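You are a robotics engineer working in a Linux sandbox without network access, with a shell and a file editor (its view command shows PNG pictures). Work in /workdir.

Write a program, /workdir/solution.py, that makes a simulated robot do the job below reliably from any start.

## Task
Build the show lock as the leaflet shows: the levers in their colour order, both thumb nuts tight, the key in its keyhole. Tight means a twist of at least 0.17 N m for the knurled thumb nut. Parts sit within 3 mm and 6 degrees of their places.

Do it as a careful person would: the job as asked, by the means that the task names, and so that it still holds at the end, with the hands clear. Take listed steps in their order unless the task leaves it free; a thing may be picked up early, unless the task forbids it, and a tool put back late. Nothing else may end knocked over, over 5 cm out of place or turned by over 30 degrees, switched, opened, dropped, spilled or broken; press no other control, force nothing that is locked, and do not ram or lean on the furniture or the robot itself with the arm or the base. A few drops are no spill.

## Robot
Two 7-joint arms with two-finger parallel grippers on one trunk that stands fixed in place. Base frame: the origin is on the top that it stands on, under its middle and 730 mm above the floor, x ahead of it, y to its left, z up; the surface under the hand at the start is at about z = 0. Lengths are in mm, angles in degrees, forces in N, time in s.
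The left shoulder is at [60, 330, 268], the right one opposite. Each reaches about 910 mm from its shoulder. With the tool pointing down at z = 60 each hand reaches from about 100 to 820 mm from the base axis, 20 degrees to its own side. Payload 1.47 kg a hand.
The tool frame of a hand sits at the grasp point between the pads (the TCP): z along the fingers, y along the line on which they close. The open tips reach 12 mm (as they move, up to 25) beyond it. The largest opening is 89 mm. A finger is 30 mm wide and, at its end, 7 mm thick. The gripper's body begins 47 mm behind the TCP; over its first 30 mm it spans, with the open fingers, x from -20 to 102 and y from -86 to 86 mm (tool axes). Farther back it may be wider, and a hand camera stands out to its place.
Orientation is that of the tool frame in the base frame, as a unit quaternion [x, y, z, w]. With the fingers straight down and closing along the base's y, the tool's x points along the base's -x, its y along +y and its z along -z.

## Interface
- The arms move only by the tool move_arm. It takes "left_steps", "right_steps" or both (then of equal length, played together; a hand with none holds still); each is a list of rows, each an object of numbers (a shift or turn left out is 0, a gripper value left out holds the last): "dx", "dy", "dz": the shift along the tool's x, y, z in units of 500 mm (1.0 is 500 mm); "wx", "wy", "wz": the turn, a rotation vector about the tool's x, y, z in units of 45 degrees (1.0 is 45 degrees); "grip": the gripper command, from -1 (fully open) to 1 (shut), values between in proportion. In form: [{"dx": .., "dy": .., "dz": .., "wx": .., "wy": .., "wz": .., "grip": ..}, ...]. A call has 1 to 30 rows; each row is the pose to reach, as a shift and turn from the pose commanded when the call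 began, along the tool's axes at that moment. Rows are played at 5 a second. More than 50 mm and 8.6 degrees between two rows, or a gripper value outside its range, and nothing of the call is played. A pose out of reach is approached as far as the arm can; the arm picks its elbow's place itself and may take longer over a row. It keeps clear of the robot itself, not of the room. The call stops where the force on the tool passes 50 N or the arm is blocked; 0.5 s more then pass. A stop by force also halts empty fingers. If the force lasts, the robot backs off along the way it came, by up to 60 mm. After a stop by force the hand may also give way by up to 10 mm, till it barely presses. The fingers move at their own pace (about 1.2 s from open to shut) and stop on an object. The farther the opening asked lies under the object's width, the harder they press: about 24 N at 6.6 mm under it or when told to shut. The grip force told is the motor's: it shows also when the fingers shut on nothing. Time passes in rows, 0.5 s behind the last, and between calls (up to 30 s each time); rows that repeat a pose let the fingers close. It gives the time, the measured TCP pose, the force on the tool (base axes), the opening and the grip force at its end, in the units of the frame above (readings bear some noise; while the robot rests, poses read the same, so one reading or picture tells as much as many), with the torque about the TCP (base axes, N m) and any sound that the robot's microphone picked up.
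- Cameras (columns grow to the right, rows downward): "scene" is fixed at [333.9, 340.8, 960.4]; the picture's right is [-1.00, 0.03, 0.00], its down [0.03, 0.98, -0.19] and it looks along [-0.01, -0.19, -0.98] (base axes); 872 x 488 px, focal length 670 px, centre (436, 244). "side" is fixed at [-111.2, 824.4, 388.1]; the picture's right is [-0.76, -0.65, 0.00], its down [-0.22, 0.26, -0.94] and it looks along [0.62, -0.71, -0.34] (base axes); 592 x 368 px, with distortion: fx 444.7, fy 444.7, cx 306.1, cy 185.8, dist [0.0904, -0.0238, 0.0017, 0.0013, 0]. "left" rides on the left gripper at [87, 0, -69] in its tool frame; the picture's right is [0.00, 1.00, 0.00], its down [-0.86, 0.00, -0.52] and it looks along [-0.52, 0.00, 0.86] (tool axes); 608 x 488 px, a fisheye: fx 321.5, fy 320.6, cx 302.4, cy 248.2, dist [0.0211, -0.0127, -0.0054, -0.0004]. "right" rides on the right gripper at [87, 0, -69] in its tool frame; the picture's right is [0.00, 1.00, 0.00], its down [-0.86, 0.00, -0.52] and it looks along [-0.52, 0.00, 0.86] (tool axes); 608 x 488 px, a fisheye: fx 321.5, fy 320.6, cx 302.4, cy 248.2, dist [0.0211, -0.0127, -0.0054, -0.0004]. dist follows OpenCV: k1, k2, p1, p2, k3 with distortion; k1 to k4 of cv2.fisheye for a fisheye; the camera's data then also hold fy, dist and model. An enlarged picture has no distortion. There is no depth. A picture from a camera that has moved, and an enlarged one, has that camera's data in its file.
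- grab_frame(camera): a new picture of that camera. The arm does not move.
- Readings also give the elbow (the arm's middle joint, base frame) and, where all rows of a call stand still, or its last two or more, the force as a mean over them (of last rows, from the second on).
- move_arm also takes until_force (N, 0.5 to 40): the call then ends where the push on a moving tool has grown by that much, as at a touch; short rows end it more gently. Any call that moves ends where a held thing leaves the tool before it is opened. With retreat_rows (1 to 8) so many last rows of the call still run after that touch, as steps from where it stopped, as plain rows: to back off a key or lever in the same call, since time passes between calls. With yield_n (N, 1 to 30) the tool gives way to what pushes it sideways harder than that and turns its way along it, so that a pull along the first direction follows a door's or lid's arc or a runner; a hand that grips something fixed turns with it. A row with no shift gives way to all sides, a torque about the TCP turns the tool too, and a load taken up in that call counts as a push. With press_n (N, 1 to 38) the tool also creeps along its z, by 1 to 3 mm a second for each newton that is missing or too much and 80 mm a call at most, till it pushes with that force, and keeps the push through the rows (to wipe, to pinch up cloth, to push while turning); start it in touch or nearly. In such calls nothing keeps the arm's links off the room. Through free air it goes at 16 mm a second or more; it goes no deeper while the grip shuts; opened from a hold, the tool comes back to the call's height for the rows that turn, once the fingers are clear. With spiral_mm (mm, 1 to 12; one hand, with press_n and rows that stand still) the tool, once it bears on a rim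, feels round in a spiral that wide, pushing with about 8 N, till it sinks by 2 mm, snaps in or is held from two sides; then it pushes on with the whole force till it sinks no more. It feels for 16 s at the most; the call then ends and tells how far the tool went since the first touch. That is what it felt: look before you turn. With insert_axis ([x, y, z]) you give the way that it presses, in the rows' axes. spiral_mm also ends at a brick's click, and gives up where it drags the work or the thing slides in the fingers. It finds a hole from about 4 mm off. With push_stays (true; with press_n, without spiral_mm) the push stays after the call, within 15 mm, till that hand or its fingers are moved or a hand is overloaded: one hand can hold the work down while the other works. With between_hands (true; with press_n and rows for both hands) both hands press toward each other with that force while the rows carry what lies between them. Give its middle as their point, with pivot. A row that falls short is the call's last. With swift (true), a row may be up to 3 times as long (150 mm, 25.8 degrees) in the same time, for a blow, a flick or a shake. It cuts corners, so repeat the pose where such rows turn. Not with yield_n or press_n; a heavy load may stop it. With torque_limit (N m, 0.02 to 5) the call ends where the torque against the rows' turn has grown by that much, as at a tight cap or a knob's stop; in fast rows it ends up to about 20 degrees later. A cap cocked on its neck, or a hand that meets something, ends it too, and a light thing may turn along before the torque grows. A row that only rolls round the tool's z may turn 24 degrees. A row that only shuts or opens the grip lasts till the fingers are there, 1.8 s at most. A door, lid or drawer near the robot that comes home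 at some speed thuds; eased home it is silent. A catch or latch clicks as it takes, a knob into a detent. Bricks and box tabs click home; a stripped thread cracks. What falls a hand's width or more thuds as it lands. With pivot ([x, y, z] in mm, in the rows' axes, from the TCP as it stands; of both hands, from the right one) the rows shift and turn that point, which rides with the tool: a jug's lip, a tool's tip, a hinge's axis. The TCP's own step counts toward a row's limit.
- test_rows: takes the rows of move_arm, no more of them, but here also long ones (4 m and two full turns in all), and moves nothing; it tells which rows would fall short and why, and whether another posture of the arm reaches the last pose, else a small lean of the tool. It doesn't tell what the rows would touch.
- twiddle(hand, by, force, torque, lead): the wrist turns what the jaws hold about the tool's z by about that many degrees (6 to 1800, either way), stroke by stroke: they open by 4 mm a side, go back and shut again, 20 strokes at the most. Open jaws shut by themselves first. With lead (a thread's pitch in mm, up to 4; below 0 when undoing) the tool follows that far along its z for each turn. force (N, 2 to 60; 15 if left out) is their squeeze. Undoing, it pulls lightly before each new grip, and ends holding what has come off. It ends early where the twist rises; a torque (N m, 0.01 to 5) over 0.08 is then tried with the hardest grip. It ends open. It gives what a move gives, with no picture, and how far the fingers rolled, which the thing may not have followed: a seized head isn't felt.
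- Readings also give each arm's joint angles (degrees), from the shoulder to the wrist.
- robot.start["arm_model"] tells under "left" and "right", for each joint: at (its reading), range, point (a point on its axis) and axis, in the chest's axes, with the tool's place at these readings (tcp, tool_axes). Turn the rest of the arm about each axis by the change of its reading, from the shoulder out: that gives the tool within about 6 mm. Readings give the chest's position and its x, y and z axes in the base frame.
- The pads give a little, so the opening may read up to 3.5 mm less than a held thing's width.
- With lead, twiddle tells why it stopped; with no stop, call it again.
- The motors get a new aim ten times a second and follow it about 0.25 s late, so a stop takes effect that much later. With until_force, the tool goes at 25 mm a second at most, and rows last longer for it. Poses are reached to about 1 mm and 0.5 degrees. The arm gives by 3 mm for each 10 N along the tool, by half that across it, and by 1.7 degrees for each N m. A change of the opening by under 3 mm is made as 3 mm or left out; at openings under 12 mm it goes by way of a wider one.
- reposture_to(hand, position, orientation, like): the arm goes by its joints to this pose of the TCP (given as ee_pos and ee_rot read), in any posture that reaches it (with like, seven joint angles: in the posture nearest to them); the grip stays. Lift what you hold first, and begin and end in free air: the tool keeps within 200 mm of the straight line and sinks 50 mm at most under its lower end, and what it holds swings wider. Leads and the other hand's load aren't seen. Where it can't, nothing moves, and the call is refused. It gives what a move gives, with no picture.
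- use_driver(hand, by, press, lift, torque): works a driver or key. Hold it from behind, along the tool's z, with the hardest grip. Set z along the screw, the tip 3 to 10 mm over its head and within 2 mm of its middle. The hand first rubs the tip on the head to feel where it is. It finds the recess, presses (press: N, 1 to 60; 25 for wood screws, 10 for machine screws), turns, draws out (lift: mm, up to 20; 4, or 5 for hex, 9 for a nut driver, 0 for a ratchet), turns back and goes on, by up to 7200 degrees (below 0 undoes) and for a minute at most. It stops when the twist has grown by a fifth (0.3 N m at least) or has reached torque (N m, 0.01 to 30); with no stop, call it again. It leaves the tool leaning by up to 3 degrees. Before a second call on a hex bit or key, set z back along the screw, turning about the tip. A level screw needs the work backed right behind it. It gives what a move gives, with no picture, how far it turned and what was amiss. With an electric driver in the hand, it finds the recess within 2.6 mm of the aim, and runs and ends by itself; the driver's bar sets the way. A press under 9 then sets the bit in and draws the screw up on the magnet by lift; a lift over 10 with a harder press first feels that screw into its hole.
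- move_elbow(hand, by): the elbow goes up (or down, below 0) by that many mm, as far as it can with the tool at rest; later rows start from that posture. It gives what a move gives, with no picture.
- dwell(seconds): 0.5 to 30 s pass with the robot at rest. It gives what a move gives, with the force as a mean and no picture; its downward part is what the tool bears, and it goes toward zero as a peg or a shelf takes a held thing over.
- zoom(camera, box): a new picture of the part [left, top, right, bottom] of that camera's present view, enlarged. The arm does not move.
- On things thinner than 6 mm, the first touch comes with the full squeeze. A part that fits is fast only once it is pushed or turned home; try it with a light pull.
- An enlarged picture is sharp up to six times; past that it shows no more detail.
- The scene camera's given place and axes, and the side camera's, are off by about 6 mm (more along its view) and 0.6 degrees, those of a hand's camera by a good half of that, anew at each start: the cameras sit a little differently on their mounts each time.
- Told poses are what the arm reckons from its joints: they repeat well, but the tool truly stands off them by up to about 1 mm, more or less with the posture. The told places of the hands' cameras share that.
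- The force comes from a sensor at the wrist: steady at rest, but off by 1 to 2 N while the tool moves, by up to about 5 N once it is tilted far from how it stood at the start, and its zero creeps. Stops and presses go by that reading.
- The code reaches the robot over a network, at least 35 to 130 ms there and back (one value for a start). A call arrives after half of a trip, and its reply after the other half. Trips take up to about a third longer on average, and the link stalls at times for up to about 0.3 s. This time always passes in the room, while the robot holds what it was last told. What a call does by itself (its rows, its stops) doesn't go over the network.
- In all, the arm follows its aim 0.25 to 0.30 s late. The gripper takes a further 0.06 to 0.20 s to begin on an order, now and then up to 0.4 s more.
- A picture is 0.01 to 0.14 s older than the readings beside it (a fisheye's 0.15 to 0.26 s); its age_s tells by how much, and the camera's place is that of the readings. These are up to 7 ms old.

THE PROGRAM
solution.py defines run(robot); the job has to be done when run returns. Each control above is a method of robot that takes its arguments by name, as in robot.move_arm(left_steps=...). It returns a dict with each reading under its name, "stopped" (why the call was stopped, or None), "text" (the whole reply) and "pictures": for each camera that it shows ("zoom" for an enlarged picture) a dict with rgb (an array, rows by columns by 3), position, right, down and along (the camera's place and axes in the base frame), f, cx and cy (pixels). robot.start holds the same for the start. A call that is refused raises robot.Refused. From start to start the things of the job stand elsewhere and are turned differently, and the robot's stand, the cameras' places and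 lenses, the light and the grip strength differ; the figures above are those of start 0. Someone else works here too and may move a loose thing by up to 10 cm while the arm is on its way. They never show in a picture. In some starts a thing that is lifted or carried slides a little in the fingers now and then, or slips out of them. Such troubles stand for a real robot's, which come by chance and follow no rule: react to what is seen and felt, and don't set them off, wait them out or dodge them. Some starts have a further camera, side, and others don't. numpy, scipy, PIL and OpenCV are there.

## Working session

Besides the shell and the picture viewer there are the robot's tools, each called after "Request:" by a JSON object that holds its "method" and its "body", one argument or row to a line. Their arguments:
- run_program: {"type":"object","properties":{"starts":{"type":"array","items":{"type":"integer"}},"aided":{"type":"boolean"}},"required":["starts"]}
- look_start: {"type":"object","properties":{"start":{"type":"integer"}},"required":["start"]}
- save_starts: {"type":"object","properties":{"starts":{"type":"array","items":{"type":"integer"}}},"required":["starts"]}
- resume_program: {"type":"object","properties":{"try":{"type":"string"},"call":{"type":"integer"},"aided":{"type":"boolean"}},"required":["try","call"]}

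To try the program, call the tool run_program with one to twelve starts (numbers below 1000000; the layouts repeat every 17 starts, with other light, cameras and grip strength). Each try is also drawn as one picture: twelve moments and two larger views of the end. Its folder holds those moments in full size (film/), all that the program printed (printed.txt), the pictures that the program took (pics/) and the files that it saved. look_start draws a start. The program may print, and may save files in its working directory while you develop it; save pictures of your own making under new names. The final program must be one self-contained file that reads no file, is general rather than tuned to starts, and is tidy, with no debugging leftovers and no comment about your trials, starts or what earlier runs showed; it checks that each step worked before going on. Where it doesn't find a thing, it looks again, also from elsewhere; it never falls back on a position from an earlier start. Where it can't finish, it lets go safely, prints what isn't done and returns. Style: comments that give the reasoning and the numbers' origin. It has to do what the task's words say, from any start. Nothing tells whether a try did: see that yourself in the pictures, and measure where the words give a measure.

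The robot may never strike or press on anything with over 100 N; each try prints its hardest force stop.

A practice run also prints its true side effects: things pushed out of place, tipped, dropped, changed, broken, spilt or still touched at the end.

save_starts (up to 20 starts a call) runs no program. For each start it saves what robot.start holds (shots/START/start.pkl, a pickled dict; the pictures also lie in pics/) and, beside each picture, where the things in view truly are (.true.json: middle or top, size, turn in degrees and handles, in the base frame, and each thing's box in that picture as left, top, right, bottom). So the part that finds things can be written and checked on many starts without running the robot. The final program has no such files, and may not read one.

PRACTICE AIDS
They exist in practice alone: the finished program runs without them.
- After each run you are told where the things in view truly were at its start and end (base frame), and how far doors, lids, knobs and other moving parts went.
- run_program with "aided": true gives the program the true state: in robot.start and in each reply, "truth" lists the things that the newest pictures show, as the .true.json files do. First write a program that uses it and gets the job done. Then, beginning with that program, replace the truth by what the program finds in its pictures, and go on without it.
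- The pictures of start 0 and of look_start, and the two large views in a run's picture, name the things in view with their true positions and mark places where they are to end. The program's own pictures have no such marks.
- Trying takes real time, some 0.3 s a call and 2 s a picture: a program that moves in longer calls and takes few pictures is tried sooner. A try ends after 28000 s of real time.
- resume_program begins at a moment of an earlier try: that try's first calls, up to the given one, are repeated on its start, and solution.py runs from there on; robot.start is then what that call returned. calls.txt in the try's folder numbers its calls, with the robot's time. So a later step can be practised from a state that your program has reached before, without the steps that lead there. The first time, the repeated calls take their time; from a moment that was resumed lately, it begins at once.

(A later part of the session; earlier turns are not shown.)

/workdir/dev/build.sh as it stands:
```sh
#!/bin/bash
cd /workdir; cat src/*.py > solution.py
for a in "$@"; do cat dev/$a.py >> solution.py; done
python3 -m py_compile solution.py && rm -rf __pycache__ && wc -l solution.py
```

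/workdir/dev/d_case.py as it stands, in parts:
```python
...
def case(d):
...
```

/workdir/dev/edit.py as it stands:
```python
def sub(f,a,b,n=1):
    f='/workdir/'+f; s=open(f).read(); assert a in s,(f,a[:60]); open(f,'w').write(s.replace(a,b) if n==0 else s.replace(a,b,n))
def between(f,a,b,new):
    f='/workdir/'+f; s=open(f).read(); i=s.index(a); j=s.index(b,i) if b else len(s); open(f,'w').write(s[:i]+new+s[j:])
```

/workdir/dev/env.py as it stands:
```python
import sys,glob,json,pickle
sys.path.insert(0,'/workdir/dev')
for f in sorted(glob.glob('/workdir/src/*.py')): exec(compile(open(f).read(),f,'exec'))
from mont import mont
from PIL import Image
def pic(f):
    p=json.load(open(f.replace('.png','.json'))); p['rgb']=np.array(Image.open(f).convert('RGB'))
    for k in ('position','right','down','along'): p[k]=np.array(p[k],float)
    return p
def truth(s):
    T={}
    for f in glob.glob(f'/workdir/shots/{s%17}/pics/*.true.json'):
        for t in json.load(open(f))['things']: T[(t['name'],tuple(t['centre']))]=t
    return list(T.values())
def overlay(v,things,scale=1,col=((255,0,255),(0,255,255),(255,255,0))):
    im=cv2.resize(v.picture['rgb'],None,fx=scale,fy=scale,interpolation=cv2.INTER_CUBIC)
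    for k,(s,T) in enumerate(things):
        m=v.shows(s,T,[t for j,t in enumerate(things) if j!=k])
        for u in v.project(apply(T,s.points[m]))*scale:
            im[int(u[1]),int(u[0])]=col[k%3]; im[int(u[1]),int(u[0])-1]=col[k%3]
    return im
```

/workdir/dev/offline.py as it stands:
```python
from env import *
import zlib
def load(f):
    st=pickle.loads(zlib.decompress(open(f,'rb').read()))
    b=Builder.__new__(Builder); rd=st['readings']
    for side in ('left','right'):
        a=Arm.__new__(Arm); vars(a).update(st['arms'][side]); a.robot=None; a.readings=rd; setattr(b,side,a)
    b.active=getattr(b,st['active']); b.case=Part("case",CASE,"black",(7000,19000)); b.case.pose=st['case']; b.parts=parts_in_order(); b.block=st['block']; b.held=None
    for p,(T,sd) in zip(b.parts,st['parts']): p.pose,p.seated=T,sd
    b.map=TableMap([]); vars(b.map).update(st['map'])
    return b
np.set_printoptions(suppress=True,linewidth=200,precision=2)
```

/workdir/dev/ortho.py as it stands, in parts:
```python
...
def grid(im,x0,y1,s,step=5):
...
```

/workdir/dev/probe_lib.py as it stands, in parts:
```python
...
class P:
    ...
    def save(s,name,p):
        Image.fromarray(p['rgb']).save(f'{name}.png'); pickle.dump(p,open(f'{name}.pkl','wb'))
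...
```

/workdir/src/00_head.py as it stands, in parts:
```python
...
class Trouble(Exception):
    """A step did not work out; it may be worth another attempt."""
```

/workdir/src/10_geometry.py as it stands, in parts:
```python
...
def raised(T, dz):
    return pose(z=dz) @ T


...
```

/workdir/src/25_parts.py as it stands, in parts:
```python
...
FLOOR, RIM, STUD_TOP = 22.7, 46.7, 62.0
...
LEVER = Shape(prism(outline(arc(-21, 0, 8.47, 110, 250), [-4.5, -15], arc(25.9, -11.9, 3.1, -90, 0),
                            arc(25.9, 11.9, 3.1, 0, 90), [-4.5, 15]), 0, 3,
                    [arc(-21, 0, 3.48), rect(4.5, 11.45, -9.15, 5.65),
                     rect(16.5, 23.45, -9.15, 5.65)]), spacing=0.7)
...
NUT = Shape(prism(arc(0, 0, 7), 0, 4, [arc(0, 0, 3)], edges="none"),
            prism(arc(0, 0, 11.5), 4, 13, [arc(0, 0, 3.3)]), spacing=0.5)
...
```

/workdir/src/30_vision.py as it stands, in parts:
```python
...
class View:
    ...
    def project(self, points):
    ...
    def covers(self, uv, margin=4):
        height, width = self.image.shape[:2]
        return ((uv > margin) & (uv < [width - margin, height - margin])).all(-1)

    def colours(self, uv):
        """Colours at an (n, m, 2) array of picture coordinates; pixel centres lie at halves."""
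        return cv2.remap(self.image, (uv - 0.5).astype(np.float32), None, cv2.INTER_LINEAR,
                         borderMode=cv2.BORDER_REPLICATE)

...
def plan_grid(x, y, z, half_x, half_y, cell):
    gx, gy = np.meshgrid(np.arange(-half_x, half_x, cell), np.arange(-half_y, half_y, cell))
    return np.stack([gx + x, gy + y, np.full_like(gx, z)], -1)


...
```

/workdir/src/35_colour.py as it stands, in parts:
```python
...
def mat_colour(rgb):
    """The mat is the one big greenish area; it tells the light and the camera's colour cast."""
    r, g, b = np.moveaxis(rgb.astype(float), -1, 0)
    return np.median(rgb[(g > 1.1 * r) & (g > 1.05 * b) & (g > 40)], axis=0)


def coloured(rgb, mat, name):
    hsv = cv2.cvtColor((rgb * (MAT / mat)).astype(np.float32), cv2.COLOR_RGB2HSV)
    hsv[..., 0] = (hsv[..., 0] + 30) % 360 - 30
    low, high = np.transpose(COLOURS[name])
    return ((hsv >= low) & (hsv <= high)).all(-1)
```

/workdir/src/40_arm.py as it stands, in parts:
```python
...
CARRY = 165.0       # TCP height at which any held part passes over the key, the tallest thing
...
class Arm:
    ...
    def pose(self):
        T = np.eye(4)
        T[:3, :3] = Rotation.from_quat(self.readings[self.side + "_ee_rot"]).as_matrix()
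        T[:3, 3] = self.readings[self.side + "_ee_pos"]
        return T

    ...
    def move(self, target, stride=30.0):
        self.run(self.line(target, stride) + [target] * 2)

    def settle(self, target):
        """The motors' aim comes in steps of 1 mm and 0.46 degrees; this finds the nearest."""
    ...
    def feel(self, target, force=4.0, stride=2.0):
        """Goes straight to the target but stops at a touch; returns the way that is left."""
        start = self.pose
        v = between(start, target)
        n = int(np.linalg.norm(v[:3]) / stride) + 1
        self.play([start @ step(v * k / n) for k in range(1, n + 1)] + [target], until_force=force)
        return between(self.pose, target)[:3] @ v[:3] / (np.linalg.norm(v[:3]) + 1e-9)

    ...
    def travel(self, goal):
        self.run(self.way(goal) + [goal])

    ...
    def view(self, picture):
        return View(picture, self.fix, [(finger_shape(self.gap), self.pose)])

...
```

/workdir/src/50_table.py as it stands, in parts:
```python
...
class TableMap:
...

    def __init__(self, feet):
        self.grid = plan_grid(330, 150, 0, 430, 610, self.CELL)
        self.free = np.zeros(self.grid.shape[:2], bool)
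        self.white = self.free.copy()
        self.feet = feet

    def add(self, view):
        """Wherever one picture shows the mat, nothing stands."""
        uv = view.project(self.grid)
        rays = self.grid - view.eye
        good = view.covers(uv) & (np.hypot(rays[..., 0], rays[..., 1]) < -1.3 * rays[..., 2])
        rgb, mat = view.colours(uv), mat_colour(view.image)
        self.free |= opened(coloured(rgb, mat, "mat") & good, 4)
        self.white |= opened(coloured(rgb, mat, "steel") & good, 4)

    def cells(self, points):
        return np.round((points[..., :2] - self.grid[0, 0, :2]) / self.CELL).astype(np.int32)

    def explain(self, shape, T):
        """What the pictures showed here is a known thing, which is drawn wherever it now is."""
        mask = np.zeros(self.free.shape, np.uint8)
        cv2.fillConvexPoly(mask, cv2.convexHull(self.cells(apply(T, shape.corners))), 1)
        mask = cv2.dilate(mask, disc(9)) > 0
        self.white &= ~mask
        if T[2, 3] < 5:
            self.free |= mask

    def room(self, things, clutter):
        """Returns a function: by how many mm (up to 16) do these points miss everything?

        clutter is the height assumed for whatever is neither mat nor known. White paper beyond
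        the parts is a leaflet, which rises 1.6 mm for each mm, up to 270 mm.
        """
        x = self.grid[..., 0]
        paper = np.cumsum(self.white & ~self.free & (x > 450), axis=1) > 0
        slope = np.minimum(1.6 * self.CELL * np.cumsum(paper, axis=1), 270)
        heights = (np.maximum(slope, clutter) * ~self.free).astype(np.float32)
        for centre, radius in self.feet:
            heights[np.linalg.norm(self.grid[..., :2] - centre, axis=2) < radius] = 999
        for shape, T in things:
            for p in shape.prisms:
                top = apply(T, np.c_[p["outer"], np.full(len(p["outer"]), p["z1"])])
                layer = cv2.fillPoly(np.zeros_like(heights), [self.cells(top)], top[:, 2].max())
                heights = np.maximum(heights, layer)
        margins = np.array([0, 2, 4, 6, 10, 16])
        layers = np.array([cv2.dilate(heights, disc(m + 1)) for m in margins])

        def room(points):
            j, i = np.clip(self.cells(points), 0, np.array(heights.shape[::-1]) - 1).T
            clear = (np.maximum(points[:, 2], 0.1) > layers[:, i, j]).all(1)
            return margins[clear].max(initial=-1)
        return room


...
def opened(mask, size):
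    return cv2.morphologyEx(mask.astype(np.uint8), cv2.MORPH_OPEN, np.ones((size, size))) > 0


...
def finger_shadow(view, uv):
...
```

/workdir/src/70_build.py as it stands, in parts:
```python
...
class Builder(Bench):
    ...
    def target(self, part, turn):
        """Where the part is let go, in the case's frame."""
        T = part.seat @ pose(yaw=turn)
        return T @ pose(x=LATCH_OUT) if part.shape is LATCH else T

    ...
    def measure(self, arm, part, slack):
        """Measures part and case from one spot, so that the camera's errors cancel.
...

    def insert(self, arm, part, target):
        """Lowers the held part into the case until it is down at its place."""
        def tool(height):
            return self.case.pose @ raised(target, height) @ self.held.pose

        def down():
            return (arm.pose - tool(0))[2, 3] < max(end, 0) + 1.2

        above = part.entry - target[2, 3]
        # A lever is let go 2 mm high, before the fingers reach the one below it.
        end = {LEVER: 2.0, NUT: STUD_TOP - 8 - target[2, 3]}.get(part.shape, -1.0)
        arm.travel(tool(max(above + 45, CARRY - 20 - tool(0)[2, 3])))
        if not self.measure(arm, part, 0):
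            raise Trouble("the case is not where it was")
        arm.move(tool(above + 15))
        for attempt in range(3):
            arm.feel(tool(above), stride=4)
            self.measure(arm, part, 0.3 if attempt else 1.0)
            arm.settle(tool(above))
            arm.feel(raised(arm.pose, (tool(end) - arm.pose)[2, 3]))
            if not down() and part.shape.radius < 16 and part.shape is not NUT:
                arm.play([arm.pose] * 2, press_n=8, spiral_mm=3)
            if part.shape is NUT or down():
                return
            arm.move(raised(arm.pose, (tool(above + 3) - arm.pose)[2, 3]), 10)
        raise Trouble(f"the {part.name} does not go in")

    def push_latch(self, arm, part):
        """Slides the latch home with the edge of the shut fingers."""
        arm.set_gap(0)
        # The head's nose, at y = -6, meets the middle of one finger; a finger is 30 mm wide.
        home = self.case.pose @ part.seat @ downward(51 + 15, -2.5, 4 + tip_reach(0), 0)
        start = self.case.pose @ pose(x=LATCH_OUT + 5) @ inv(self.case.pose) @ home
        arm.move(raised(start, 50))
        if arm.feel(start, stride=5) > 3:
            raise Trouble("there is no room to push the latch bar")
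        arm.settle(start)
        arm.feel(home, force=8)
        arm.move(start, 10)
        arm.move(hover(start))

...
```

```bash
cd /workdir
cat > dev/e1.py <<'EOF'
from edit import *
f='src/50_table.py'
between(f,'    def __init__(self, feet):','    def cells(','''    def __init__(self, feet):
        self.grid = plan_grid(330, 150, 0, 430, 610, self.CELL)
        self.free = np.zeros(self.grid.shape[:2], bool)
        self.whiteness = np.zeros(self.free.shape, np.int16)
        self.feet = feet

    def add(self, view):
        """Wherever one picture shows the mat, nothing stands; paper is white in most of them."""
        uv = view.project(self.grid)
        rays = self.grid - view.eye
        good = view.covers(uv) & (np.hypot(rays[..., 0], rays[..., 1]) < -1.3 * rays[..., 2])
        good &= ~finger_shadow(view, uv)
        rgb, mat = view.colours(uv), mat_colour(view.image)
        self.free |= opened(coloured(rgb, mat, "mat") & good, 4)
        self.whiteness += good * (2 * coloured(rgb, mat, "steel") - 1)

''')
sub(f,'self.white &= ~mask','self.whiteness[mask] = 0')
sub(f,'''        x = self.grid[..., 0]
        paper = np.cumsum(self.white & ~self.free & (x > 450), axis=1) > 0
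''','''        white = opened((self.whiteness > 0) & ~self.free & (self.grid[..., 0] > 450), 3)
        paper = np.cumsum(cv2.dilate(white.astype(np.uint8), np.ones((21, 1))), axis=1) > 0
''')
f='src/70_build.py'
between(f,'    def insert(','    def push_latch','''    def insert(self, arm, part, target):
        """Lowers the held part into the case until it is down at its place."""
        def tool(height):
            return self.case.pose @ raised(target, height) @ self.held.pose

        def height():
            return (arm.pose - tool(0))[2, 3]

        above = part.entry - target[2, 3]
        # A lever is let go 2 mm high, before the fingers reach the one below it.
        end = {LEVER: 2.0, NUT: STUD_TOP - 8 - target[2, 3]}.get(part.shape, -1.0)
        down = {LEVER: 3.2, NUT: STUD_TOP - 1 - target[2, 3]}.get(part.shape, 1.0)
        # Bevels need a firmer push, but that would turn a long part in the fingers.
        push = 10 if part.shape.radius < 16 else 4
        arm.travel(tool(max(above + 45, CARRY - 20 - tool(0)[2, 3])))
        if not self.measure(arm, part, 0):
            raise Trouble("the case is not where it was")
        arm.move(tool(above + 15))
        arm.feel(tool(above), stride=4)
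        # The camera looks along the tool's x, and so judges that direction worst.
        for attempt, (dx, dy) in enumerate(((0, 0), (0, 0), (1, 0), (-1, 0), (0, 1), (0, -1))):
            self.measure(arm, part, 0.3 if attempt else 1.0)
            arm.settle(tool(above) @ pose(dx, dy))
            for force in (4, push, push):
                before = height()
                arm.feel(raised(arm.pose, end - before), force)
                if height() < down:
                    return
                if height() > before - 0.5:
                    break
            arm.move(raised(arm.pose, above - height()), 8)
        raise Trouble(f"the {part.name} does not go in")

''')
EOF
cd dev && python3 e1.py && cd .. && dev/build.sh debug
```

```text
1392 solution.py
```

Request:
{"method": "run_program", "body": {
  "starts": [11,13,16],
  "aided": true
}}

```text
start 11: the program ran to its end; ended at 994 s after 492 calls; force stops 0; side effects: none; picture: runs/013_start11/film.png
truly, at the start (base frame, mm): show lock case middle [355.0, 130.0, 31.0], turned 90.0 degrees; lock bolt middle [203.0, -6.0, 10.0], turned 99.0 degrees; red lock lever middle [478.0, 215.0, 20.0], turned 0.0 degrees; blue lock lever middle [478.0, 111.0, 20.0], turned 0.0 degrees; gold lock lever middle [478.0, 7.0, 20.0], turned 0.0 degrees; green lock lever middle [478.0, 163.0, 20.0], turned 0.0 degrees; purple lock lever middle [478.0, 59.0, 20.0], turned 0.0 degrees; pivot collar middle [139.0, 90.0, 21.0], turned -122.0 degrees; latch bar middle [293.0, 307.0, 10.0], turned 69.0 degrees; handle follower middle [265.0, -164.0, 16.0], turned 115.0 degrees; keyway sleeve middle [275.0, -42.0, 12.0], turned -8.0 degrees; clear lock cover middle [413.0, -75.0, 30.0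], turned 50.0 degrees; show lock key middle [437.0, 320.0, 45.0], turned -119.0 degrees; knurled thumb nut middle [193.0, 110.0, 7.0], turned -60.0 degrees; knurled thumb nut middle [362.0, 257.0, 7.0], turned -20.0 degrees; key block middle [434.0, 321.0, 15.0], turned -119.0 degrees
truly, at the end (base frame, mm): show lock case middle [353.0, 131.0, 31.0], turned 89.0 degrees; lock bolt middle [352.0, 153.0, 33.0], turned 89.0 degrees; red lock lever middle [352.0, 130.0, 28.0], turned 89.0 degrees; blue lock lever middle [351.0, 130.0, 31.0], turned 89.0 degrees; gold lock lever middle [352.0, 130.0, 34.0], turned 89.0 degrees; green lock lever middle [352.0, 129.0, 37.0], turned 89.0 degrees; purple lock lever middle [352.0, 130.0, 40.0], turned 89.0 degrees; pivot collar middle [351.0, 109.0, 44.0], turned -77.0 degrees; latch bar middle [321.0, 157.0, 33.0], turned 88.0 degrees; handle follower middle [327.0, 86.0, 39.0], turned 89.0 degrees; keyway sleeve middle [381.0, 132.0, 35.0], turned 89.0 degrees; clear lock cover middle [354.0, 130.0, 59.0], turned 89.0 degrees; show lock key middle [381.0, 132.0, 62.0], turned 88.0 degrees; knurled thumb nut middle [335.0, 181.0, 58.0], turned -109.0 degrees; knurled thumb nut middle [385.0, 80.0, 58.0], turned -136.0 degrees; brass pattern key middle [474.0, -478.0, 19.0], turned -90.0 degrees
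0.996, -0.012, 0.009]
left_wrist_force: [0.2, 0.6, 0.3]
left_mean force: [0.27, 0.57, 0.22]
left_torque: [-0.08, 0.02, 0.01]
left_finger_gap: 34.7
left_grip_force: 0.1
left_joint angles: [14.7, 2.3, 22.6, 142.3, -0.5, 33.9, -152.6]
left_elbow: [112.9, 295.2, 558.9]
right_ee_pos: [423.1, -498.9, 329.6]
right_ee_rot: [0.607, 0.795, 0
time_s: 697.9
left_ee_pos: [384.8, 81.0, 76.6]
left_ee_rot: [0.089, 0.996, -0.014, 0.005]
left_wrist_force: [0.2, 0.6, 0.2]
left_mean force: [0.29, 0.57, 0.24]
left_torque: [-0.09, 0.02, 0.01]
left_finger_gap: 34.7
left_grip_force: 0.1
left_joint angles: [13.3, 3.3, 23.7, 142.0, -0.6, 33.7, -152.8]
left_elbow: [117.9, 294.8, 558.0]
right_ee_pos: [423.1, -498.9, 329.6]
right_ee_rot: [0.607, 0.795, 
time_s: 741.1
left_ee_pos: [384.6, 81.0, 76.6]
left_ee_rot: [0.971, -0.238, 0.011, 0.008]
left_wrist_force: [0.4, 0.6, 0.5]
left_mean force: [0.48, 0.57, 0.43]
left_torque: [-0.08, 0.06, 0.0]
left_finger_gap: 34.7
left_grip_force: 0.1
left_joint angles: [19.6, 3.0, 17.7, 142.3, -0.9, 33.3, 10.5]
left_elbow: [116.0, 292.8, 557.9]
right_ee_pos: [423.1, -498.9, 329.6]
right_ee_rot: [0.607, 0.795, 0.0
nut left [-0.18  0.73  0.56  0.31  0.01  0.05]
time_s: 841.6
left_ee_pos: [334.6, 181.6, 79.9]
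left_ee_rot: [0.105, 0.994, -0.01, 0.002]
left_wrist_force: [0.6, 0.8, 0.2]
left_mean force: [0.74, 0.69, -0.01]
left_torque: [-0.12, 0.08, -0.01]
left_finger_gap: 36.3
left_grip_force: 0.1
left_joint angles: [42.3, -15.2, -15.6, 160.3, -5.5, 34.0, -160.4]
left_elbow: [49.2, 358.9, 564.0]
right_ee_pos: [423.1, -498.9, 329.6]
right_ee_rot: [0.607, 0.7
time_s: 901.1
left_ee_pos: [334.5, 181.7, 76.7]
left_ee_rot: [0.11, 0.994, -0.005, -0.001]
left_wrist_force: [0.7, 0.6, 0.5]
left_mean force: [0.61, 0.51, 0.53]
left_torque: [-0.07, 0.09, -0.01]
left_finger_gap: 35.9
left_grip_force: 0.1
left_joint angles: [41.1, -14.2, -14.0, 160.1, -5.1, 33.7, -160.8]
left_elbow: [50.9, 354.1, 565.1]
right_ee_pos: [423.1, -498.9, 329.6]
right_ee_rot: [0.607, 0.7
time_s: 933.7
left_ee_pos: [334.9, 181.6, 76.7]
left_ee_rot: [0.946, -0.323, 0.003, 0.007]
left_wrist_force: [0.4, 0.5, 0.2]
left_mean force: [0.44, 0.42, 0.23]
left_torque: [-0.06, 0.07, -0.01]
left_finger_gap: 34.7
left_grip_force: 0.1
left_joint angles: [19.4, -14.1, 9.4, 160.3, 5.5, 33.3, -13.7]
left_elbow: [37.0, 328.8, 565.1]
right_ee_pos: [423.1, -498.9, 329.6]
right_ee_rot: [0.607, 0.795, 
nut left [-0.97 -0.61 -0.05  0.03  0.01 -0.09]
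key left [-0.31 -0.17 -0.    0.   -0.01 -0.39]
real 1830 s, cpu 28

start 13: the program ran to its end; ended at 837 s after 459 calls; force stops 0; side effects: none; picture: runs/013_start13/film.png
truly, at the start (base frame, mm): show lock case middle [242.0, 117.0, 31.0], turned -179.0 degrees; lock bolt middle [296.0, 230.0, 10.0], turned -171.0 degrees; red lock lever middle [487.0, 219.0, 20.0], turned 0.0 degrees; blue lock lever middle [487.0, 115.0, 20.0], turned 0.0 degrees; gold lock lever middle [487.0, 11.0, 20.0], turned 0.0 degrees; green lock lever middle [487.0, 167.0, 20.0], turned 0.0 degrees; purple lock lever middle [487.0, 63.0, 20.0], turned 0.0 degrees; pivot collar middle [235.0, -60.0, 21.0], turned -120.0 degrees; latch bar middle [327.0, 316.0, 10.0], turned 164.0 degrees; handle follower middle [118.0, 70.0, 16.0], turned 101.0 degrees; keyway sleeve middle [172.0, -55.0, 12.0], turned -73.0 degrees; clear lock cover middle [376.0, -79.0, 30.0], turned 87.0 degrees; show lock key middle [488.0, 298.0, 45.0], turned -113.0 degrees; knurled thumb nut middle [416.0, 364.0, 7.0], turned 52.0 degrees; knurled thumb nut middle [412.0, 163.0, 7.0], turned 20.0 degrees; show lock leaflet middle [646.0, 75.0, 133.0], turned -90.0 degrees
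truly, at the end (base frame, mm): show lock case middle [242.0, 118.0, 31.0], turned -179.0 degrees; lock bolt middle [221.0, 115.0, 33.0], turned -179.0 degrees; red lock lever middle [243.0, 116.0, 28.0], turned -179.0 degrees; blue lock lever middle [243.0, 115.0, 31.0], turned -179.0 degrees; gold lock lever middle [243.0, 115.0, 34.0], turned -178.0 degrees; green lock lever middle [243.0, 116.0, 37.0], turned -179.0 degrees; purple lock lever middle [243.0, 116.0, 40.0], turned -179.0 degrees; pivot collar middle [264.0, 116.0, 44.0], turned -102.0 degrees; latch bar middle [217.0, 84.0, 33.0], turned -180.0 degrees; handle follower middle [288.0, 92.0, 39.0], turned -178.0 degrees; keyway sleeve middle [240.0, 144.0, 35.0], turned 179.0 degrees; clear lock cover middle [242.0, 118.0, 59.0], turned -179.0 degrees; show lock key middle [488.0, 298.0, 45.0], turned -113.0 degrees; knurled thumb nut middle [414.0, 365.0, 7.0], turned 53.0 degrees; knurled thumb nut middle [291.0, 151.0, 58.0], turned 122.0 degrees; key block middle [485.0, 299.0, 15.0], turned -113.0 degrees
latch bar left [ 0.4   0.29 -0.24  0.03  0.1  -1.16]
bolt left [-0.75 -0.31 -0.78 -0.04  0.05  0.38]
sleeve left [-0.27  0.11 -0.09  0.08 -0.11 -1.97]
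follower left [-0.41  0.37 -0.02 -0.58 -0.07  0.7 ]
red lever left [ 0.61 -0.57 -0.31 -0.   -0.38 -0.38]
blue lever left [ 0.06  0.32 -0.27 -0.03 -0.25 -0.  ]
gold lever left [ 0.26  0.46 -0.08 -0.04  0.07  0.49]
green lever left [ 0.14  0.58 -0.2  -0.05  0.22  0.31]
purple lever left [ 0.26  0.18  0.11  0.01  0.01 -0.15]
collar left [ 0.23 -0.71 -0.1   0.14  0.06  0.01]
cover left [-0.12  0.37  0.16 -0.24 -0.67 -0.06]
time_s: 701.8
left_ee_pos: [290.3, 151.6, 81.4]
left_ee_rot: [0.496, 0.868, -0.01, 0.025]
left_wrist_force: [-0.2, -0.1, 0.1]
left_mean force: [0.0, -0.07, -0.06]
left_torque: [0.02, -0.05, 0.02]
left_finger_gap: 36.0
left_grip_force: 0.2
left_joint angles: [81.6, -30.3, -51.4, 164.2, -37.2, 38.8, -175.7]
left_elbow: [82.8, 453.9, 536.9]
right_ee_pos: [422.6, -499.1, 330.3]
right_ee_rot: [0.61, 0.
time_s: 762.0
left_ee_pos: [290.8, 150.6, 77.8]
left_ee_rot: [0.499, 0.866, -0.01, 0.023]
left_wrist_force: [-0.1, 0.0, 0.1]
left_mean force: [-0.22, -0.11, -0.08]
left_torque: [0.0, -0.04, 0.02]
left_finger_gap: 34.7
left_grip_force: 0.0
left_joint angles: [83.1, -29.7, -53.1, 164.1, -37.9, 38.1, -175.7]
left_elbow: [87.8, 452.1, 537.9]
right_ee_pos: [422.6, -499.1, 330.3]
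right_ee_rot: [0.61, 0.
time_s: 815.3
left_ee_pos: [290.8, 150.9, 76.8]
left_ee_rot: [0.918, -0.396, 0.017, 0.011]
left_wrist_force: [-0.4, -0.2, 0.3]
left_mean force: [-0.23, -0.04, 0.13]
left_torque: [0.03, -0.08, 0.02]
left_finger_gap: 34.7
left_grip_force: 0.1
left_joint angles: [44.4, -19.6, -7.9, 165.6, -3.7, 31.7, -6.7]
left_elbow: [30.1, 370.1, 560.9]
right_ee_pos: [422.6, -499.1, 330.3]
right_ee_rot: [0.61, 0.79
nut left [-0.22 -0.48 -0.12 -0.01 -0.06  0.06]
 arm.run(arm.line(up, 6) + arm.line(up @ pose(z=12 - HOVER), start=up))
    ~~~~~~~^^^^^^^^^^^^^^^^^^^^^^^^^^^^^^^^^^^^^^^^^^^^^^^^^^^^^^^^^^^^^^^
  File "solution.py", line 557, in run
    raise Trouble(f"the {self.side} arm was stopped: {stopped}")
<run_path>.Trouble: the left arm was stopped: stopped in row 8 (left hand): the held thing left the tool; the commanded pose is now the measured one

real 1264 s, cpu 30

start 16: the program ran to its end; ended at 1031 s after 496 calls; force stops 0; side effects: none; picture: runs/013_start16/film.png
truly, at the start (base frame, mm): show lock case middle [347.0, 174.0, 31.0], turned -91.0 degrees; lock bolt middle [221.0, 138.0, 10.0], turned 108.0 degrees; red lock lever middle [467.0, 273.0, 20.0], turned 0.0 degrees; blue lock lever middle [467.0, 169.0, 20.0], turned 0.0 degrees; gold lock lever middle [468.0, 65.0, 20.0], turned 0.0 degrees; green lock lever middle [467.0, 221.0, 20.0], turned 0.0 degrees; purple lock lever middle [467.0, 117.0, 20.0], turned 0.0 degrees; pivot collar middle [192.0, 31.0, 21.0], turned -65.0 degrees; latch bar middle [280.0, 390.0, 10.0], turned -133.0 degrees; handle follower middle [291.0, -22.0, 16.0], turned 21.0 degrees; keyway sleeve middle [119.0, 49.0, 12.0], turned 33.0 degrees; clear lock cover middle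 [420.0, -43.0, 26.0], turned 129.0 degrees; show lock key middle [474.0, 363.0, 45.0], turned -109.0 degrees; knurled thumb nut middle [559.0, 375.0, 7.0], turned 145.0 degrees; knurled thumb nut middle [301.0, 318.0, 7.0], turned 103.0 degrees; key block middle [472.0, 364.0, 15.0], turned -109.0 degrees
truly, at the end (base frame, mm): show lock case middle [347.0, 174.0, 31.0], turned -91.0 degrees; lock bolt middle [348.0, 153.0, 33.0], turned -90.0 degrees; red lock lever middle [349.0, 176.0, 28.0], turned -91.0 degrees; blue lock lever middle [349.0, 176.0, 31.0], turned -91.0 degrees; gold lock lever middle [349.0, 175.0, 34.0], turned -91.0 degrees; green lock lever middle [350.0, 175.0, 37.0], turned -89.0 degrees; purple lock lever middle [349.0, 175.0, 40.0], turned -90.0 degrees; pivot collar middle [349.0, 196.0, 44.0], turned -39.0 degrees; latch bar middle [380.0, 149.0, 33.0], turned -91.0 degrees; handle follower middle [373.0, 219.0, 39.0], turned 90.0 degrees; keyway sleeve middle [320.0, 172.0, 35.0], turned -90.0 degrees; clear lock cover middle [347.0, 174.0, 59.0], turned -91.0 degrees; show lock key middle [317.0, 172.0, 62.0], turned -91.0 degrees; knurled thumb nut middle [366.0, 124.0, 58.0], turned -8.0 degrees; knurled thumb nut middle [315.0, 225.0, 58.0], turned 64.0 degrees; uncut steel key middle [474.0, -492.0, 19.0], turned -90.0 degrees
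 224.5, 82.3]
left_ee_rot: [0.43, 0.903, 0.004, -0.001]
left_wrist_force: [0.3, -0.2, -0.1]
left_mean force: [0.35, -0.13, -0.01]
left_torque: [0.05, 0.06, 0.0]
left_finger_gap: 35.3
left_grip_force: 0.0
left_joint angles: [74.7, -38.2, -59.0, 163.3, -45.5, 48.9, -175.0]
left_elbow: [61.0, 496.1, 515.2]
right_ee_pos: [422.1, -499.3, 330.2]
right_ee_rot: [0.608, 0.
time_s: 730.4
left_ee_pos: [315.7, 224.2, 79.8]
left_ee_rot: [0.354, 0.935, 0.001, 0.003]
left_wrist_force: [0.6, -0.2, 0.0]
left_mean force: [0.61, -0.31, 0.01]
left_torque: [0.05, 0.1, -0.02]
left_finger_gap: 35.3
left_grip_force: 0.1
left_joint angles: [61.7, -29.5, -45.4, 165.2, -32.7, 40.8, -175.5]
left_elbow: [40.0, 447.0, 540.9]
right_ee_pos: [422.1, -499.3, 330.1]
right_ee_rot: [0.608, 0.7
time_s: 775.3
left_ee_pos: [315.2, 224.9, 78.5]
left_ee_rot: [0.928, -0.372, -0.002, -0.003]
left_wrist_force: [0.5, 0.0, -0.2]
left_mean force: [0.54, -0.07, -0.17]
left_torque: [0.01, 0.09, -0.01]
left_finger_gap: 35.3
left_grip_force: 0.1
left_joint angles: [28.4, -22.2, -6.8, 166.5, -4.8, 35.9, -17.7]
left_elbow: [8.1, 364.9, 559.0]
right_ee_pos: [422.1, -499.3, 330.1]
right_ee_rot: [0.608, 0.
nut left [-0.24 -0.29 -0.02  0.03 -0.06  0.08]
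time_s: 881.9
left_ee_pos: [365.7, 124.4, 79.9]
left_ee_rot: [0.1, 0.995, -0.012, 0.011]
left_wrist_force: [0.3, -0.2, -0.2]
left_mean force: [0.36, -0.1, -0.5]
left_torque: [0.04, 0.06, -0.01]
left_finger_gap: 36.0
left_grip_force: 0.0
left_joint angles: [29.0, -4.6, 4.8, 150.5, 1.9, 32.4, -159.3]
left_elbow: [83.1, 312.0, 563.8]
right_ee_pos: [422.1, -499.3, 330.1]
right_ee_rot: [0.608, 0.794, 0
time_s: 942.9
left_ee_pos: [365.4, 124.5, 76.8]
left_ee_rot: [0.016, 1.0, -0.011, 0.006]
left_wrist_force: [0.4, -0.1, -0.3]
left_mean force: [0.47, -0.05, -0.27]
left_torque: [0.01, 0.08, -0.02]
left_finger_gap: 34.6
left_grip_force: 0.0
left_joint angles: [26.5, -3.9, 7.3, 150.2, 2.2, 32.5, -150.0]
left_elbow: [86.1, 310.1, 564.1]
right_ee_pos: [422.1, -499.3, 330.2]
right_ee_rot: [0.608, 0.794,
time_s: 977.8
left_ee_pos: [365.0, 124.4, 76.6]
left_ee_rot: [0.995, -0.096, 0.007, 0.004]
left_wrist_force: [0.4, -0.3, -0.3]
left_mean force: [0.45, -0.28, -0.2]
left_torque: [0.07, 0.07, -0.01]
left_finger_gap: 34.6
left_grip_force: 0.1
left_joint angles: [17.7, -3.9, 16.5, 149.9, 2.1, 32.9, 21.3]
left_elbow: [85.1, 307.0, 564.0]
right_ee_pos: [422.1, -499.3, 330.2]
right_ee_rot: [0.608, 0.794,
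nut left [-0.55 -0.31  0.57 -0.33 -0.19  0.02]
key left None
real 1811 s, cpu 34
```

```bash
cd /workdir && ls runs/ && sed -n '/=== blue/,$p' runs/013_start16/log.txt | grep -v "travel\|move_arm\|  fit CASE\|settle" | cut -c1-330 | tail -62
```

```text
002_start0
003_start0
004_start0
005_start0
006_start0
007_start1
007_start15
007_start6
007_start9
008_start18
008_start30
009_start11
010_start11
011_start11
012_start11
013_start11
013_start13
013_start16
[485s c332] look_at_held purple lever change [-0.92 -0.52  0.04  0.03 -0.01 -0.27] gap 30.0
[488s c335] feel left 0.76 off [-0.22  0.25  0.77 -0.31  0.1  -0.13] F [0.7, -0.1, -0.4]
[490s c337]   fit LEVER 0.91 n350 (350.6,175.1,51.1 y-90.9 l0.5)
[490s c337] look_at_held purple lever change [-0.3   0.03 -0.03 -0.04 -0.07  0.  ] gap 30.0
[493s c340] feel left -0.21 off [-0.01 -0.2  -0.2  -0.    0.   -0.  ] F [0.6, 0.0, -0.2]
[498s c345]   fit LEVER 0.97 n353 (351.0,174.9,38.6 y-89.6 l0.1)
[498s c347] plan === collar (192.0,30.0,17.8 y1.1 l0.1) left pick [-66. 328.  44.   7.   0.   0.  -0.] place [-25. 320.  68.  -6.]
[505s c351]   fit COLLAR 1.00 n235 (192.6,30.6,17.9 y4.0 l0.0)
[510s c353] feel left -0.15 off [-0.44  0.38 -0.15 -0.25 -0.53  0.1 ] F [0.6, 0.0, 0.2]
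[520s c359]   fit COLLAR 0.84 n206 (350.2,196.1,117.1 y29.1 l0.8)
[520s c359] look_at_held collar change [ 0.34 -0.18  0.1   0.08 -0.31  0.1 ] gap 14.9
[524s c362] feel left 0.23 off [ 0.22 -0.21  0.24  0.09 -0.33 -0.18] F [0.3, 0.0, 0.1]
[525s c364]   fit COLLAR 0.81 n205 (350.2,196.2,50.1 y29.3 l0.5)
[525s c364] look_at_held collar change [-0.02 -0.09  0.12  0.07 -0.09 -0.11] gap 14.9
[528s c367] feel left 0.64 off [-0.5  -0.05  0.64 -0.    0.    0.  ] F [0.5, 0.1, 2.2]
[534s c372]   fit COLLAR 0.96 n237 (350.6,195.9,41.4 y29.3 l0.3)
[534s c374] plan === cover (418.6,-42.5,14.6 y129.2 l11.2) left pick [-47. 525.  48.  -4.  -9.  -7.  -1.] place [-27. 335.  80. 116.]
[540s c378]   fit COVER 0.74 n742 (418.4,-42.2,13.4 y129.2 l11.8)
[545s c380] feel left 0.18 off [-0.25 -0.43  0.18 -0.07  0.07 -0.23] F [0.7, -0.2, 0.1]
[561s c387]   fit COVER 0.91 n644 (348.3,174.7,112.2 y-90.4 l1.2)
[561s c387] look_at_held cover change [ 0.08  0.13 -0.89  0.08  0.79  0.02] gap 16.5
[564s c390] feel left -0.04 off [ 0.03  0.17 -0.04  0.06  0.39  0.06] F [0.1, -0.1, -0.7]
[565s c392]   fit COVER 0.95 n637 (347.1,174.3,64.5 y-90.4 l0.2)
[565s c392] look_at_held cover change [-0.01 -0.42 -0.12  0.   -0.07 -0.06] gap 16.5
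[568s c394] feel left 1.46 off [ 0.32 -0.31  1.46 -0.16  0.16  0.  ] F [1.1, 0.0, 0.3]
[574s c399]   fit COVER 0.88 n689 (347.7,174.0,47.4 y-90.4 l0.0)
[574s c401] plan === nut (301.8,318.3,-0.1 y0.2 l0.0) left pick [ -3. 242.  27.   3.  -0.   0.   0.] place [-22. 278.  79.  -8.]
[582s c405]   fit NUT 0.91 n185 (302.2,318.3,0.1 y-0.8 l0.0)
[587s c407] feel left 0.07 off [-0.18 -0.15  0.07  0.21  0.22 -0.13] F [0.4, -0.1, 0.0]
[599s c415]   fit NUT 0.80 n166 (317.1,224.2,117.9 y-30.0 l0.8)
[599s c415] look_at_held nut change [-0.41 -0.15 -0.04  0.07  0.07 -0.41] gap 22.8
[602s c418] feel left -0.28 off [-0.4   0.69 -0.24 -0.23 -0.06  0.1 ] F [1.0, -0.3, -0.3]
[604s c420]   fit NUT 0.80 n167 (317.8,225.0,65.3 y-29.7 l0.6)
[604s c420] look_at_held nut change [-0.12  0.06  0.04  0.05  0.1  -0.72] gap 22.8
[607s c423] feel left 3.02 off [ 0.18 -0.11  3.02  0.03  0.11  0.  ] F [0.5, -0.3, 0.3]
[669s c424]    twiddle {'hand': 'left', 'by': 1800, 'force': 15, 'torque': 0.25, 'lead': 1.0} | fingers rolled: 1100.0 strokes: 7 [315.4, 224.5, 82.3] F [0.3, -0.2, -0.1] M [0.05, 0.06, 0.0] gap 35.3
[730s c425]    twiddle {'hand': 'left', 'by': 1800, 'force': 15, 'torque': 0.25, 'lead': 1.0} | fingers rolled: 890.0 strokes: 6 [315.7, 224.2, 79.8] F [0.6, -0.2, 0.0] M [0.05, 0.1, -0.02] gap 35.3
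[775s c426]    twiddle {'hand': 'left', 'by': 1800, 'force': 15, 'torque': 0.25, 'lead': 1.0} | fingers rolled: 363.0 strokes: 5 stopped: the twist at the wrist rose to the torque asked for [315.2, 224.9, 78.5] F [0.5, 0.0, -0.2] M [0.01, 0.09, -0.01] gap 35.3
[781s c431]   fit NUT 0.91 n185 (316.6,224.8,51.0 y-30.4 l0.1)
[781s c433] plan === nut (559.7,375.6,-0.0 y0.7 l0.0) left pick [  5. 502.  27.  95.   0.  -0.   0.] place [-34. 370.  78.   3.]
[792s c438]   fit NUT 0.86 n185 (559.2,375.4,0.1 y-2.4 l0.0)
[796s c440] feel left -0.12 off [-0.19 -0.05 -0.12 -0.17  0.14 -0.18] F [0.5, -0.1, 0.1]
[813s c449]   fit NUT 0.87 n175 (367.8,124.6,118.2 y-129.5 l2.1)
[813s c449] look_at_held nut change [ 1.37 -0.05 -0.22  0.01 -2.2  -1.22] gap 23.8
[817s c452] feel left -0.67 off [-0.16  0.02 -0.68  0.06 -0.12  0.26] F [0.6, -0.3, -0.3]
[818s c454]   fit NUT 0.89 n174 (366.8,124.0,65.1 y-129.2 l0.2)
[818s c454] look_at_held nut change [ 0.27 -0.02 -0.04 -0.01 -0.2  -0.74] gap 23.8
[820s c456] feel left 3.45 off [ 0.06 -0.24  3.46 -0.    0.    0.  ] F [0.5, -0.1, 0.1]
[882s c457]    twiddle {'hand': 'left', 'by': 1800, 'force': 15, 'torque': 0.25, 'lead': 1.0} | fingers rolled: 1060.0 strokes: 7 [365.7, 124.4, 79.9] F [0.3, -0.2, -0.2] M [0.04, 0.06, -0.01] gap 36.0
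[943s c458]    twiddle {'hand': 'left', 'by': 1800, 'force': 15, 'torque': 0.25, 'lead': 1.0} | fingers rolled: 890.0 strokes: 6 [365.4, 124.5, 76.8] F [0.4, -0.1, -0.3] M [0.01, 0.08, -0.02] gap 34.6
[978s c459]    twiddle {'hand': 'left', 'by': 1800, 'force': 15, 'torque': 0.25, 'lead': 1.0} | fingers rolled: 226.0 strokes: 4 stopped: the twist at the wrist rose to the torque asked for [365.0, 124.4, 76.6] F [0.4, -0.3, -0.3] M [0.07, 0.07, -0.01] gap 34.6
[983s c464]   fit NUT 0.95 n185 (365.7,124.8,48.9 y-130.3 l0.4)
[983s c466] plan === key (476.4,363.4,6.6 y-109.1 l2.1) left pick [  5. 415.  89. -24.   0.   2.  -0.] place [-31. 303. 102.  31.]
[990s c470]   fit BLOCK 0.95 n264 (472.9,364.5,0.3 y-109.2 l0.2)
[994s c472] feel left 0.21 off [ 0.15  0.3   0.21 -0.06 -0.11  0.16] F [0.2, 0.0, 0.0]
[1008s c481]   fit KEY 0.97 n40 (318.8,170.7,96.7 y-90.0 l0.3)
[1008s c481] look_at_held key change [-0.3   0.08 -0.05 -0.14 -0.51 -0.05] gap 4.0
[1012s c484] feel left 0.05 off [ 0.03 -0.    0.05 -0.06  0.43  0.29] F [0.3, 0.2, -0.4]
[1013s c486]   fit KEY 0.93 n40 (320.5,172.9,56.2 y-90.1 l0.8)
[1013s c486] look_at_held key change [ 0.11 -0.04  0.01  0.08  0.16  0.07] gap 4.0
[1020s c490] feel left 0.20 off [ 0.39 -0.31  0.2   0.   -0.   -0.  ] F [0.4, 0.0, -0.2]
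[1025s c495]   fit KEY 0.00 n0 (321.0,173.1,26.7 y-90.6 l0.9)
```

View /workdir/runs/013_start16/film.png

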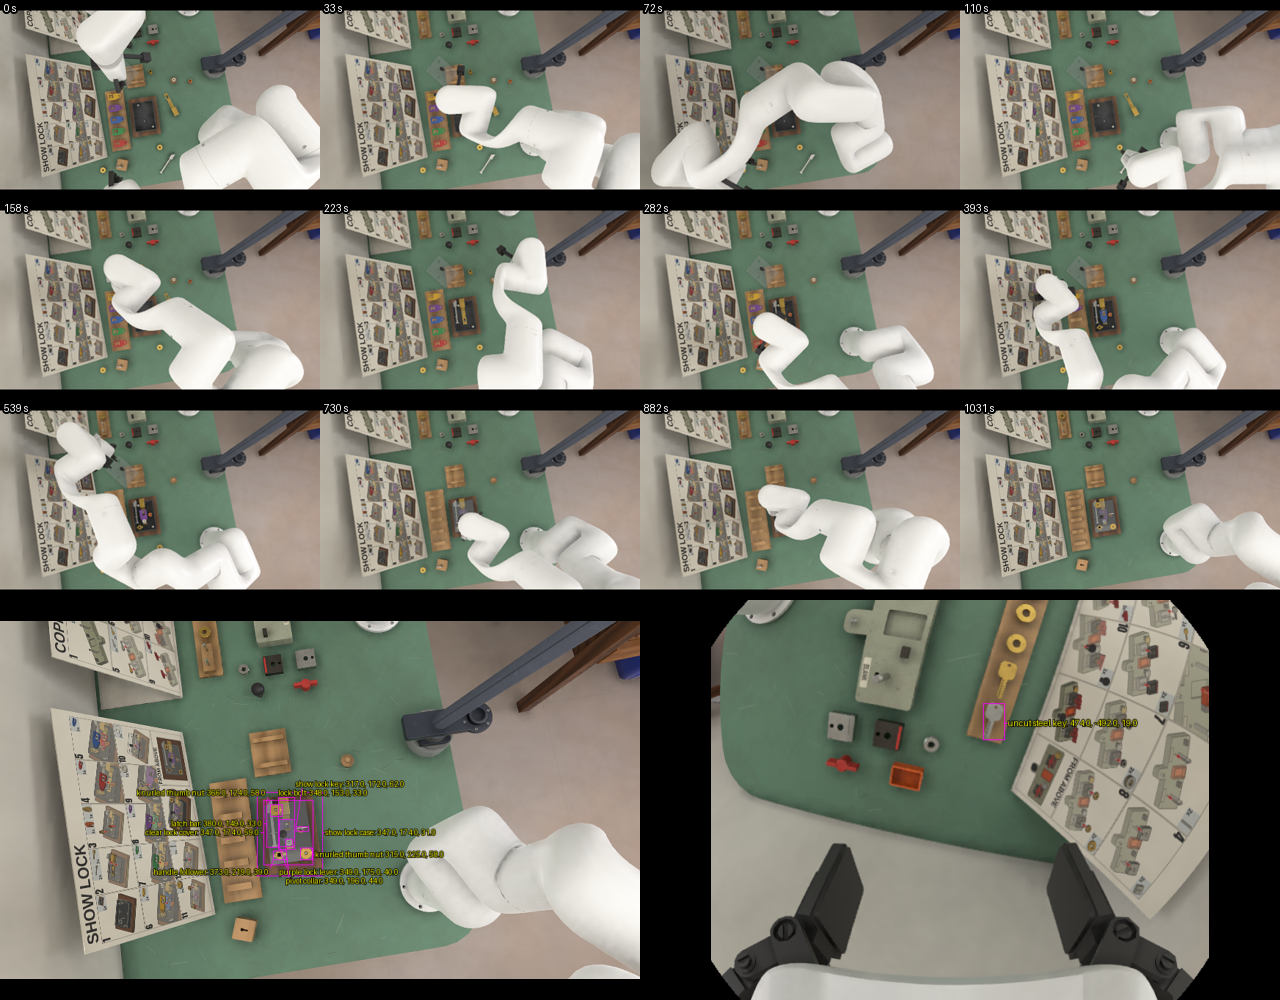

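```bash
cd /workdir && for r in 013_start11 013_start13 013_start16; do ls -l --time-style=full-iso runs/$r/solution.py runs/$r/log.txt runs/$r/film.png | awk '{print $7,$9}'; ls -ltr --time-style=full-iso runs/$r/pics | awk 'NR==2||NR%40==0{print $7,$9}'; done; nproc; grep -h "twiddle" runs/013_start1[13]/log.txt | cut -c1-260; tail -25 runs/013_start13/log.txt | grep -v "^ \|Trace" | cut -c1-260
```

```text
00:00:00.000000000 runs/013_start11/film.png
19:07:43.247577118 runs/013_start11/log.txt
18:37:12.384868026 runs/013_start11/solution.py
00:00:00.000000000 545_zoom.png
00:00:00.000000000 457_zoom.png
00:00:00.000000000 374_zoom.png
00:00:00.000000000 293_zoom.png
00:00:00.000000000 211_zoom.png
00:00:00.000000000 106_left.png
00:00:00.000000000 045_zoom.png
00:00:00.000000000 runs/013_start13/film.png
18:58:17.053879917 runs/013_start13/log.txt
18:37:12.652191040 runs/013_start13/solution.py
00:00:00.000000000 505_zoom.png
00:00:00.000000000 422_left.png
00:00:00.000000000 336_zoom.png
00:00:00.000000000 249_left.png
00:00:00.000000000 157_left.png
00:00:00.000000000 081_zoom.png
00:00:00.000000000 029_left.png
00:00:00.000000000 runs/013_start16/film.png
19:07:24.452522858 runs/013_start16/log.txt
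18:37:12.151829170 runs/013_start16/solution.py
00:00:00.000000000 550_zoom.png
00:00:00.000000000 463_zoom.png
00:00:00.000000000 377_left.png
00:00:00.000000000 293_zoom.png
00:00:00.000000000 202_left.png
00:00:00.000000000 096_left.png
00:00:00.000000000 051_zoom.png
00:00:00.000000000 000_scene.png
2
[638s c419]    twiddle {'hand': 'left', 'by': 1800, 'force': 15, 'torque': 0.25, 'lead': 1.0} | fingers rolled: 1060.0 strokes: 7 [383.8, 81.0, 80.5] F [0.2, 0.6, 0.3] M [-0.08, 0.02, 0.01] gap 34.7
[698s c420]    twiddle {'hand': 'left', 'by': 1800, 'force': 15, 'torque': 0.25, 'lead': 1.0} | fingers rolled: 900.0 strokes: 6 [384.8, 81.0, 76.6] F [0.2, 0.6, 0.2] M [-0.09, 0.02, 0.01] gap 34.7
[741s c421]    twiddle {'hand': 'left', 'by': 1800, 'force': 15, 'torque': 0.25, 'lead': 1.0} | fingers rolled: 364.0 strokes: 5 stopped: the twist at the wrist rose to the torque asked for [384.6, 81.0, 76.6] F [0.4, 0.6, 0.5] M [-0.08, 0.06, 0.0] gap 34.7
[842s c454]    twiddle {'hand': 'left', 'by': 1800, 'force': 15, 'torque': 0.25, 'lead': 1.0} | fingers rolled: 1060.0 strokes: 7 [334.6, 181.6, 79.9] F [0.6, 0.8, 0.2] M [-0.12, 0.08, -0.01] gap 36.3
[901s c455]    twiddle {'hand': 'left', 'by': 1800, 'force': 15, 'torque': 0.25, 'lead': 1.0} | fingers rolled: 900.0 strokes: 6 [334.5, 181.7, 76.7] F [0.7, 0.6, 0.5] M [-0.07, 0.09, -0.01] gap 35.9
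[934s c456]    twiddle {'hand': 'left', 'by': 1800, 'force': 15, 'torque': 0.25, 'lead': 1.0} | fingers rolled: 184.0 strokes: 4 stopped: the twist at the wrist rose to the torque asked for [334.9, 181.6, 76.7] F [0.4, 0.5, 0.2] M [-0.06, 0.07, -0.01] gap 34.7
[702s c441]    twiddle {'hand': 'left', 'by': 1800, 'force': 15, 'torque': 0.25, 'lead': 1.0} | fingers rolled: 1100.0 strokes: 7 [290.3, 151.6, 81.4] F [-0.2, -0.1, 0.1] M [0.02, -0.05, 0.02] gap 36.0
[762s c442]    twiddle {'hand': 'left', 'by': 1800, 'force': 15, 'torque': 0.25, 'lead': 1.0} | fingers rolled: 900.0 strokes: 6 [290.8, 150.6, 77.8] F [-0.1, 0.0, 0.1] M [0.0, -0.04, 0.02] gap 34.7
[815s c443]    twiddle {'hand': 'left', 'by': 1800, 'force': 15, 'torque': 0.25, 'lead': 1.0} | fingers rolled: 387.0 strokes: 6 stopped: the twist at the wrist rose to the torque asked for [290.8, 150.9, 76.8] F [-0.4, -0.2, 0.3] M [0.03, -0.08, 0.02] gap 34.
<run_path>.Trouble: the left arm was stopped: stopped in row 8 (left hand): the held thing left the tool; the commanded pose is now the measured one
```

```bash
cd /workdir && ls runs/013_start16/o04[6-9]* runs/013_start11/o04[6-9]* && python3 - <<'EOF'
from PIL import Image
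import numpy as np,glob
fs=sorted(glob.glob('/workdir/runs/013_start16/o04[6-9]*_[KB]*.jpg'))+sorted(glob.glob('/workdir/runs/013_start11/o04[6-9]*_KEY.jpg'))[-2:]
print(fs)
ims=[np.array(Image.open(f).resize((500,500))) for f in fs]
Image.fromarray(np.vstack([np.hstack(ims[:3]),np.hstack(ims[3:6])])).save('/workdir/m.png')
EOF
```

```text
runs/013_start11/o0460_CASE.jpg
runs/013_start11/o0461_NUT.jpg
runs/013_start11/o0468_BLOCK.jpg
runs/013_start11/o0479_KEY.jpg
runs/013_start11/o0480_CASE.jpg
runs/013_start11/o0484_KEY.jpg
runs/013_start11/o0485_CASE.jpg
runs/013_start11/o0490_CASE.jpg
runs/013_start11/o0491_KEY.jpg
runs/013_start16/o0463_CASE.jpg
runs/013_start16/o0464_NUT.jpg
runs/013_start16/o0470_BLOCK.jpg
runs/013_start16/o0481_KEY.jpg
runs/013_start16/o0482_CASE.jpg
runs/013_start16/o0486_KEY.jpg
runs/013_start16/o0487_CASE.jpg
runs/013_start16/o0494_CASE.jpg
runs/013_start16/o0495_KEY.jpg
['/workdir/runs/013_start16/o0470_BLOCK.jpg', '/workdir/runs/013_start16/o0481_KEY.jpg', '/workdir/runs/013_start16/o0486_KEY.jpg', '/workdir/runs/013_start16/o0495_KEY.jpg', '/workdir/runs/013_start11/o0484_KEY.jpg', '/workdir/runs/013_start11/o0491_KEY.jpg']
```

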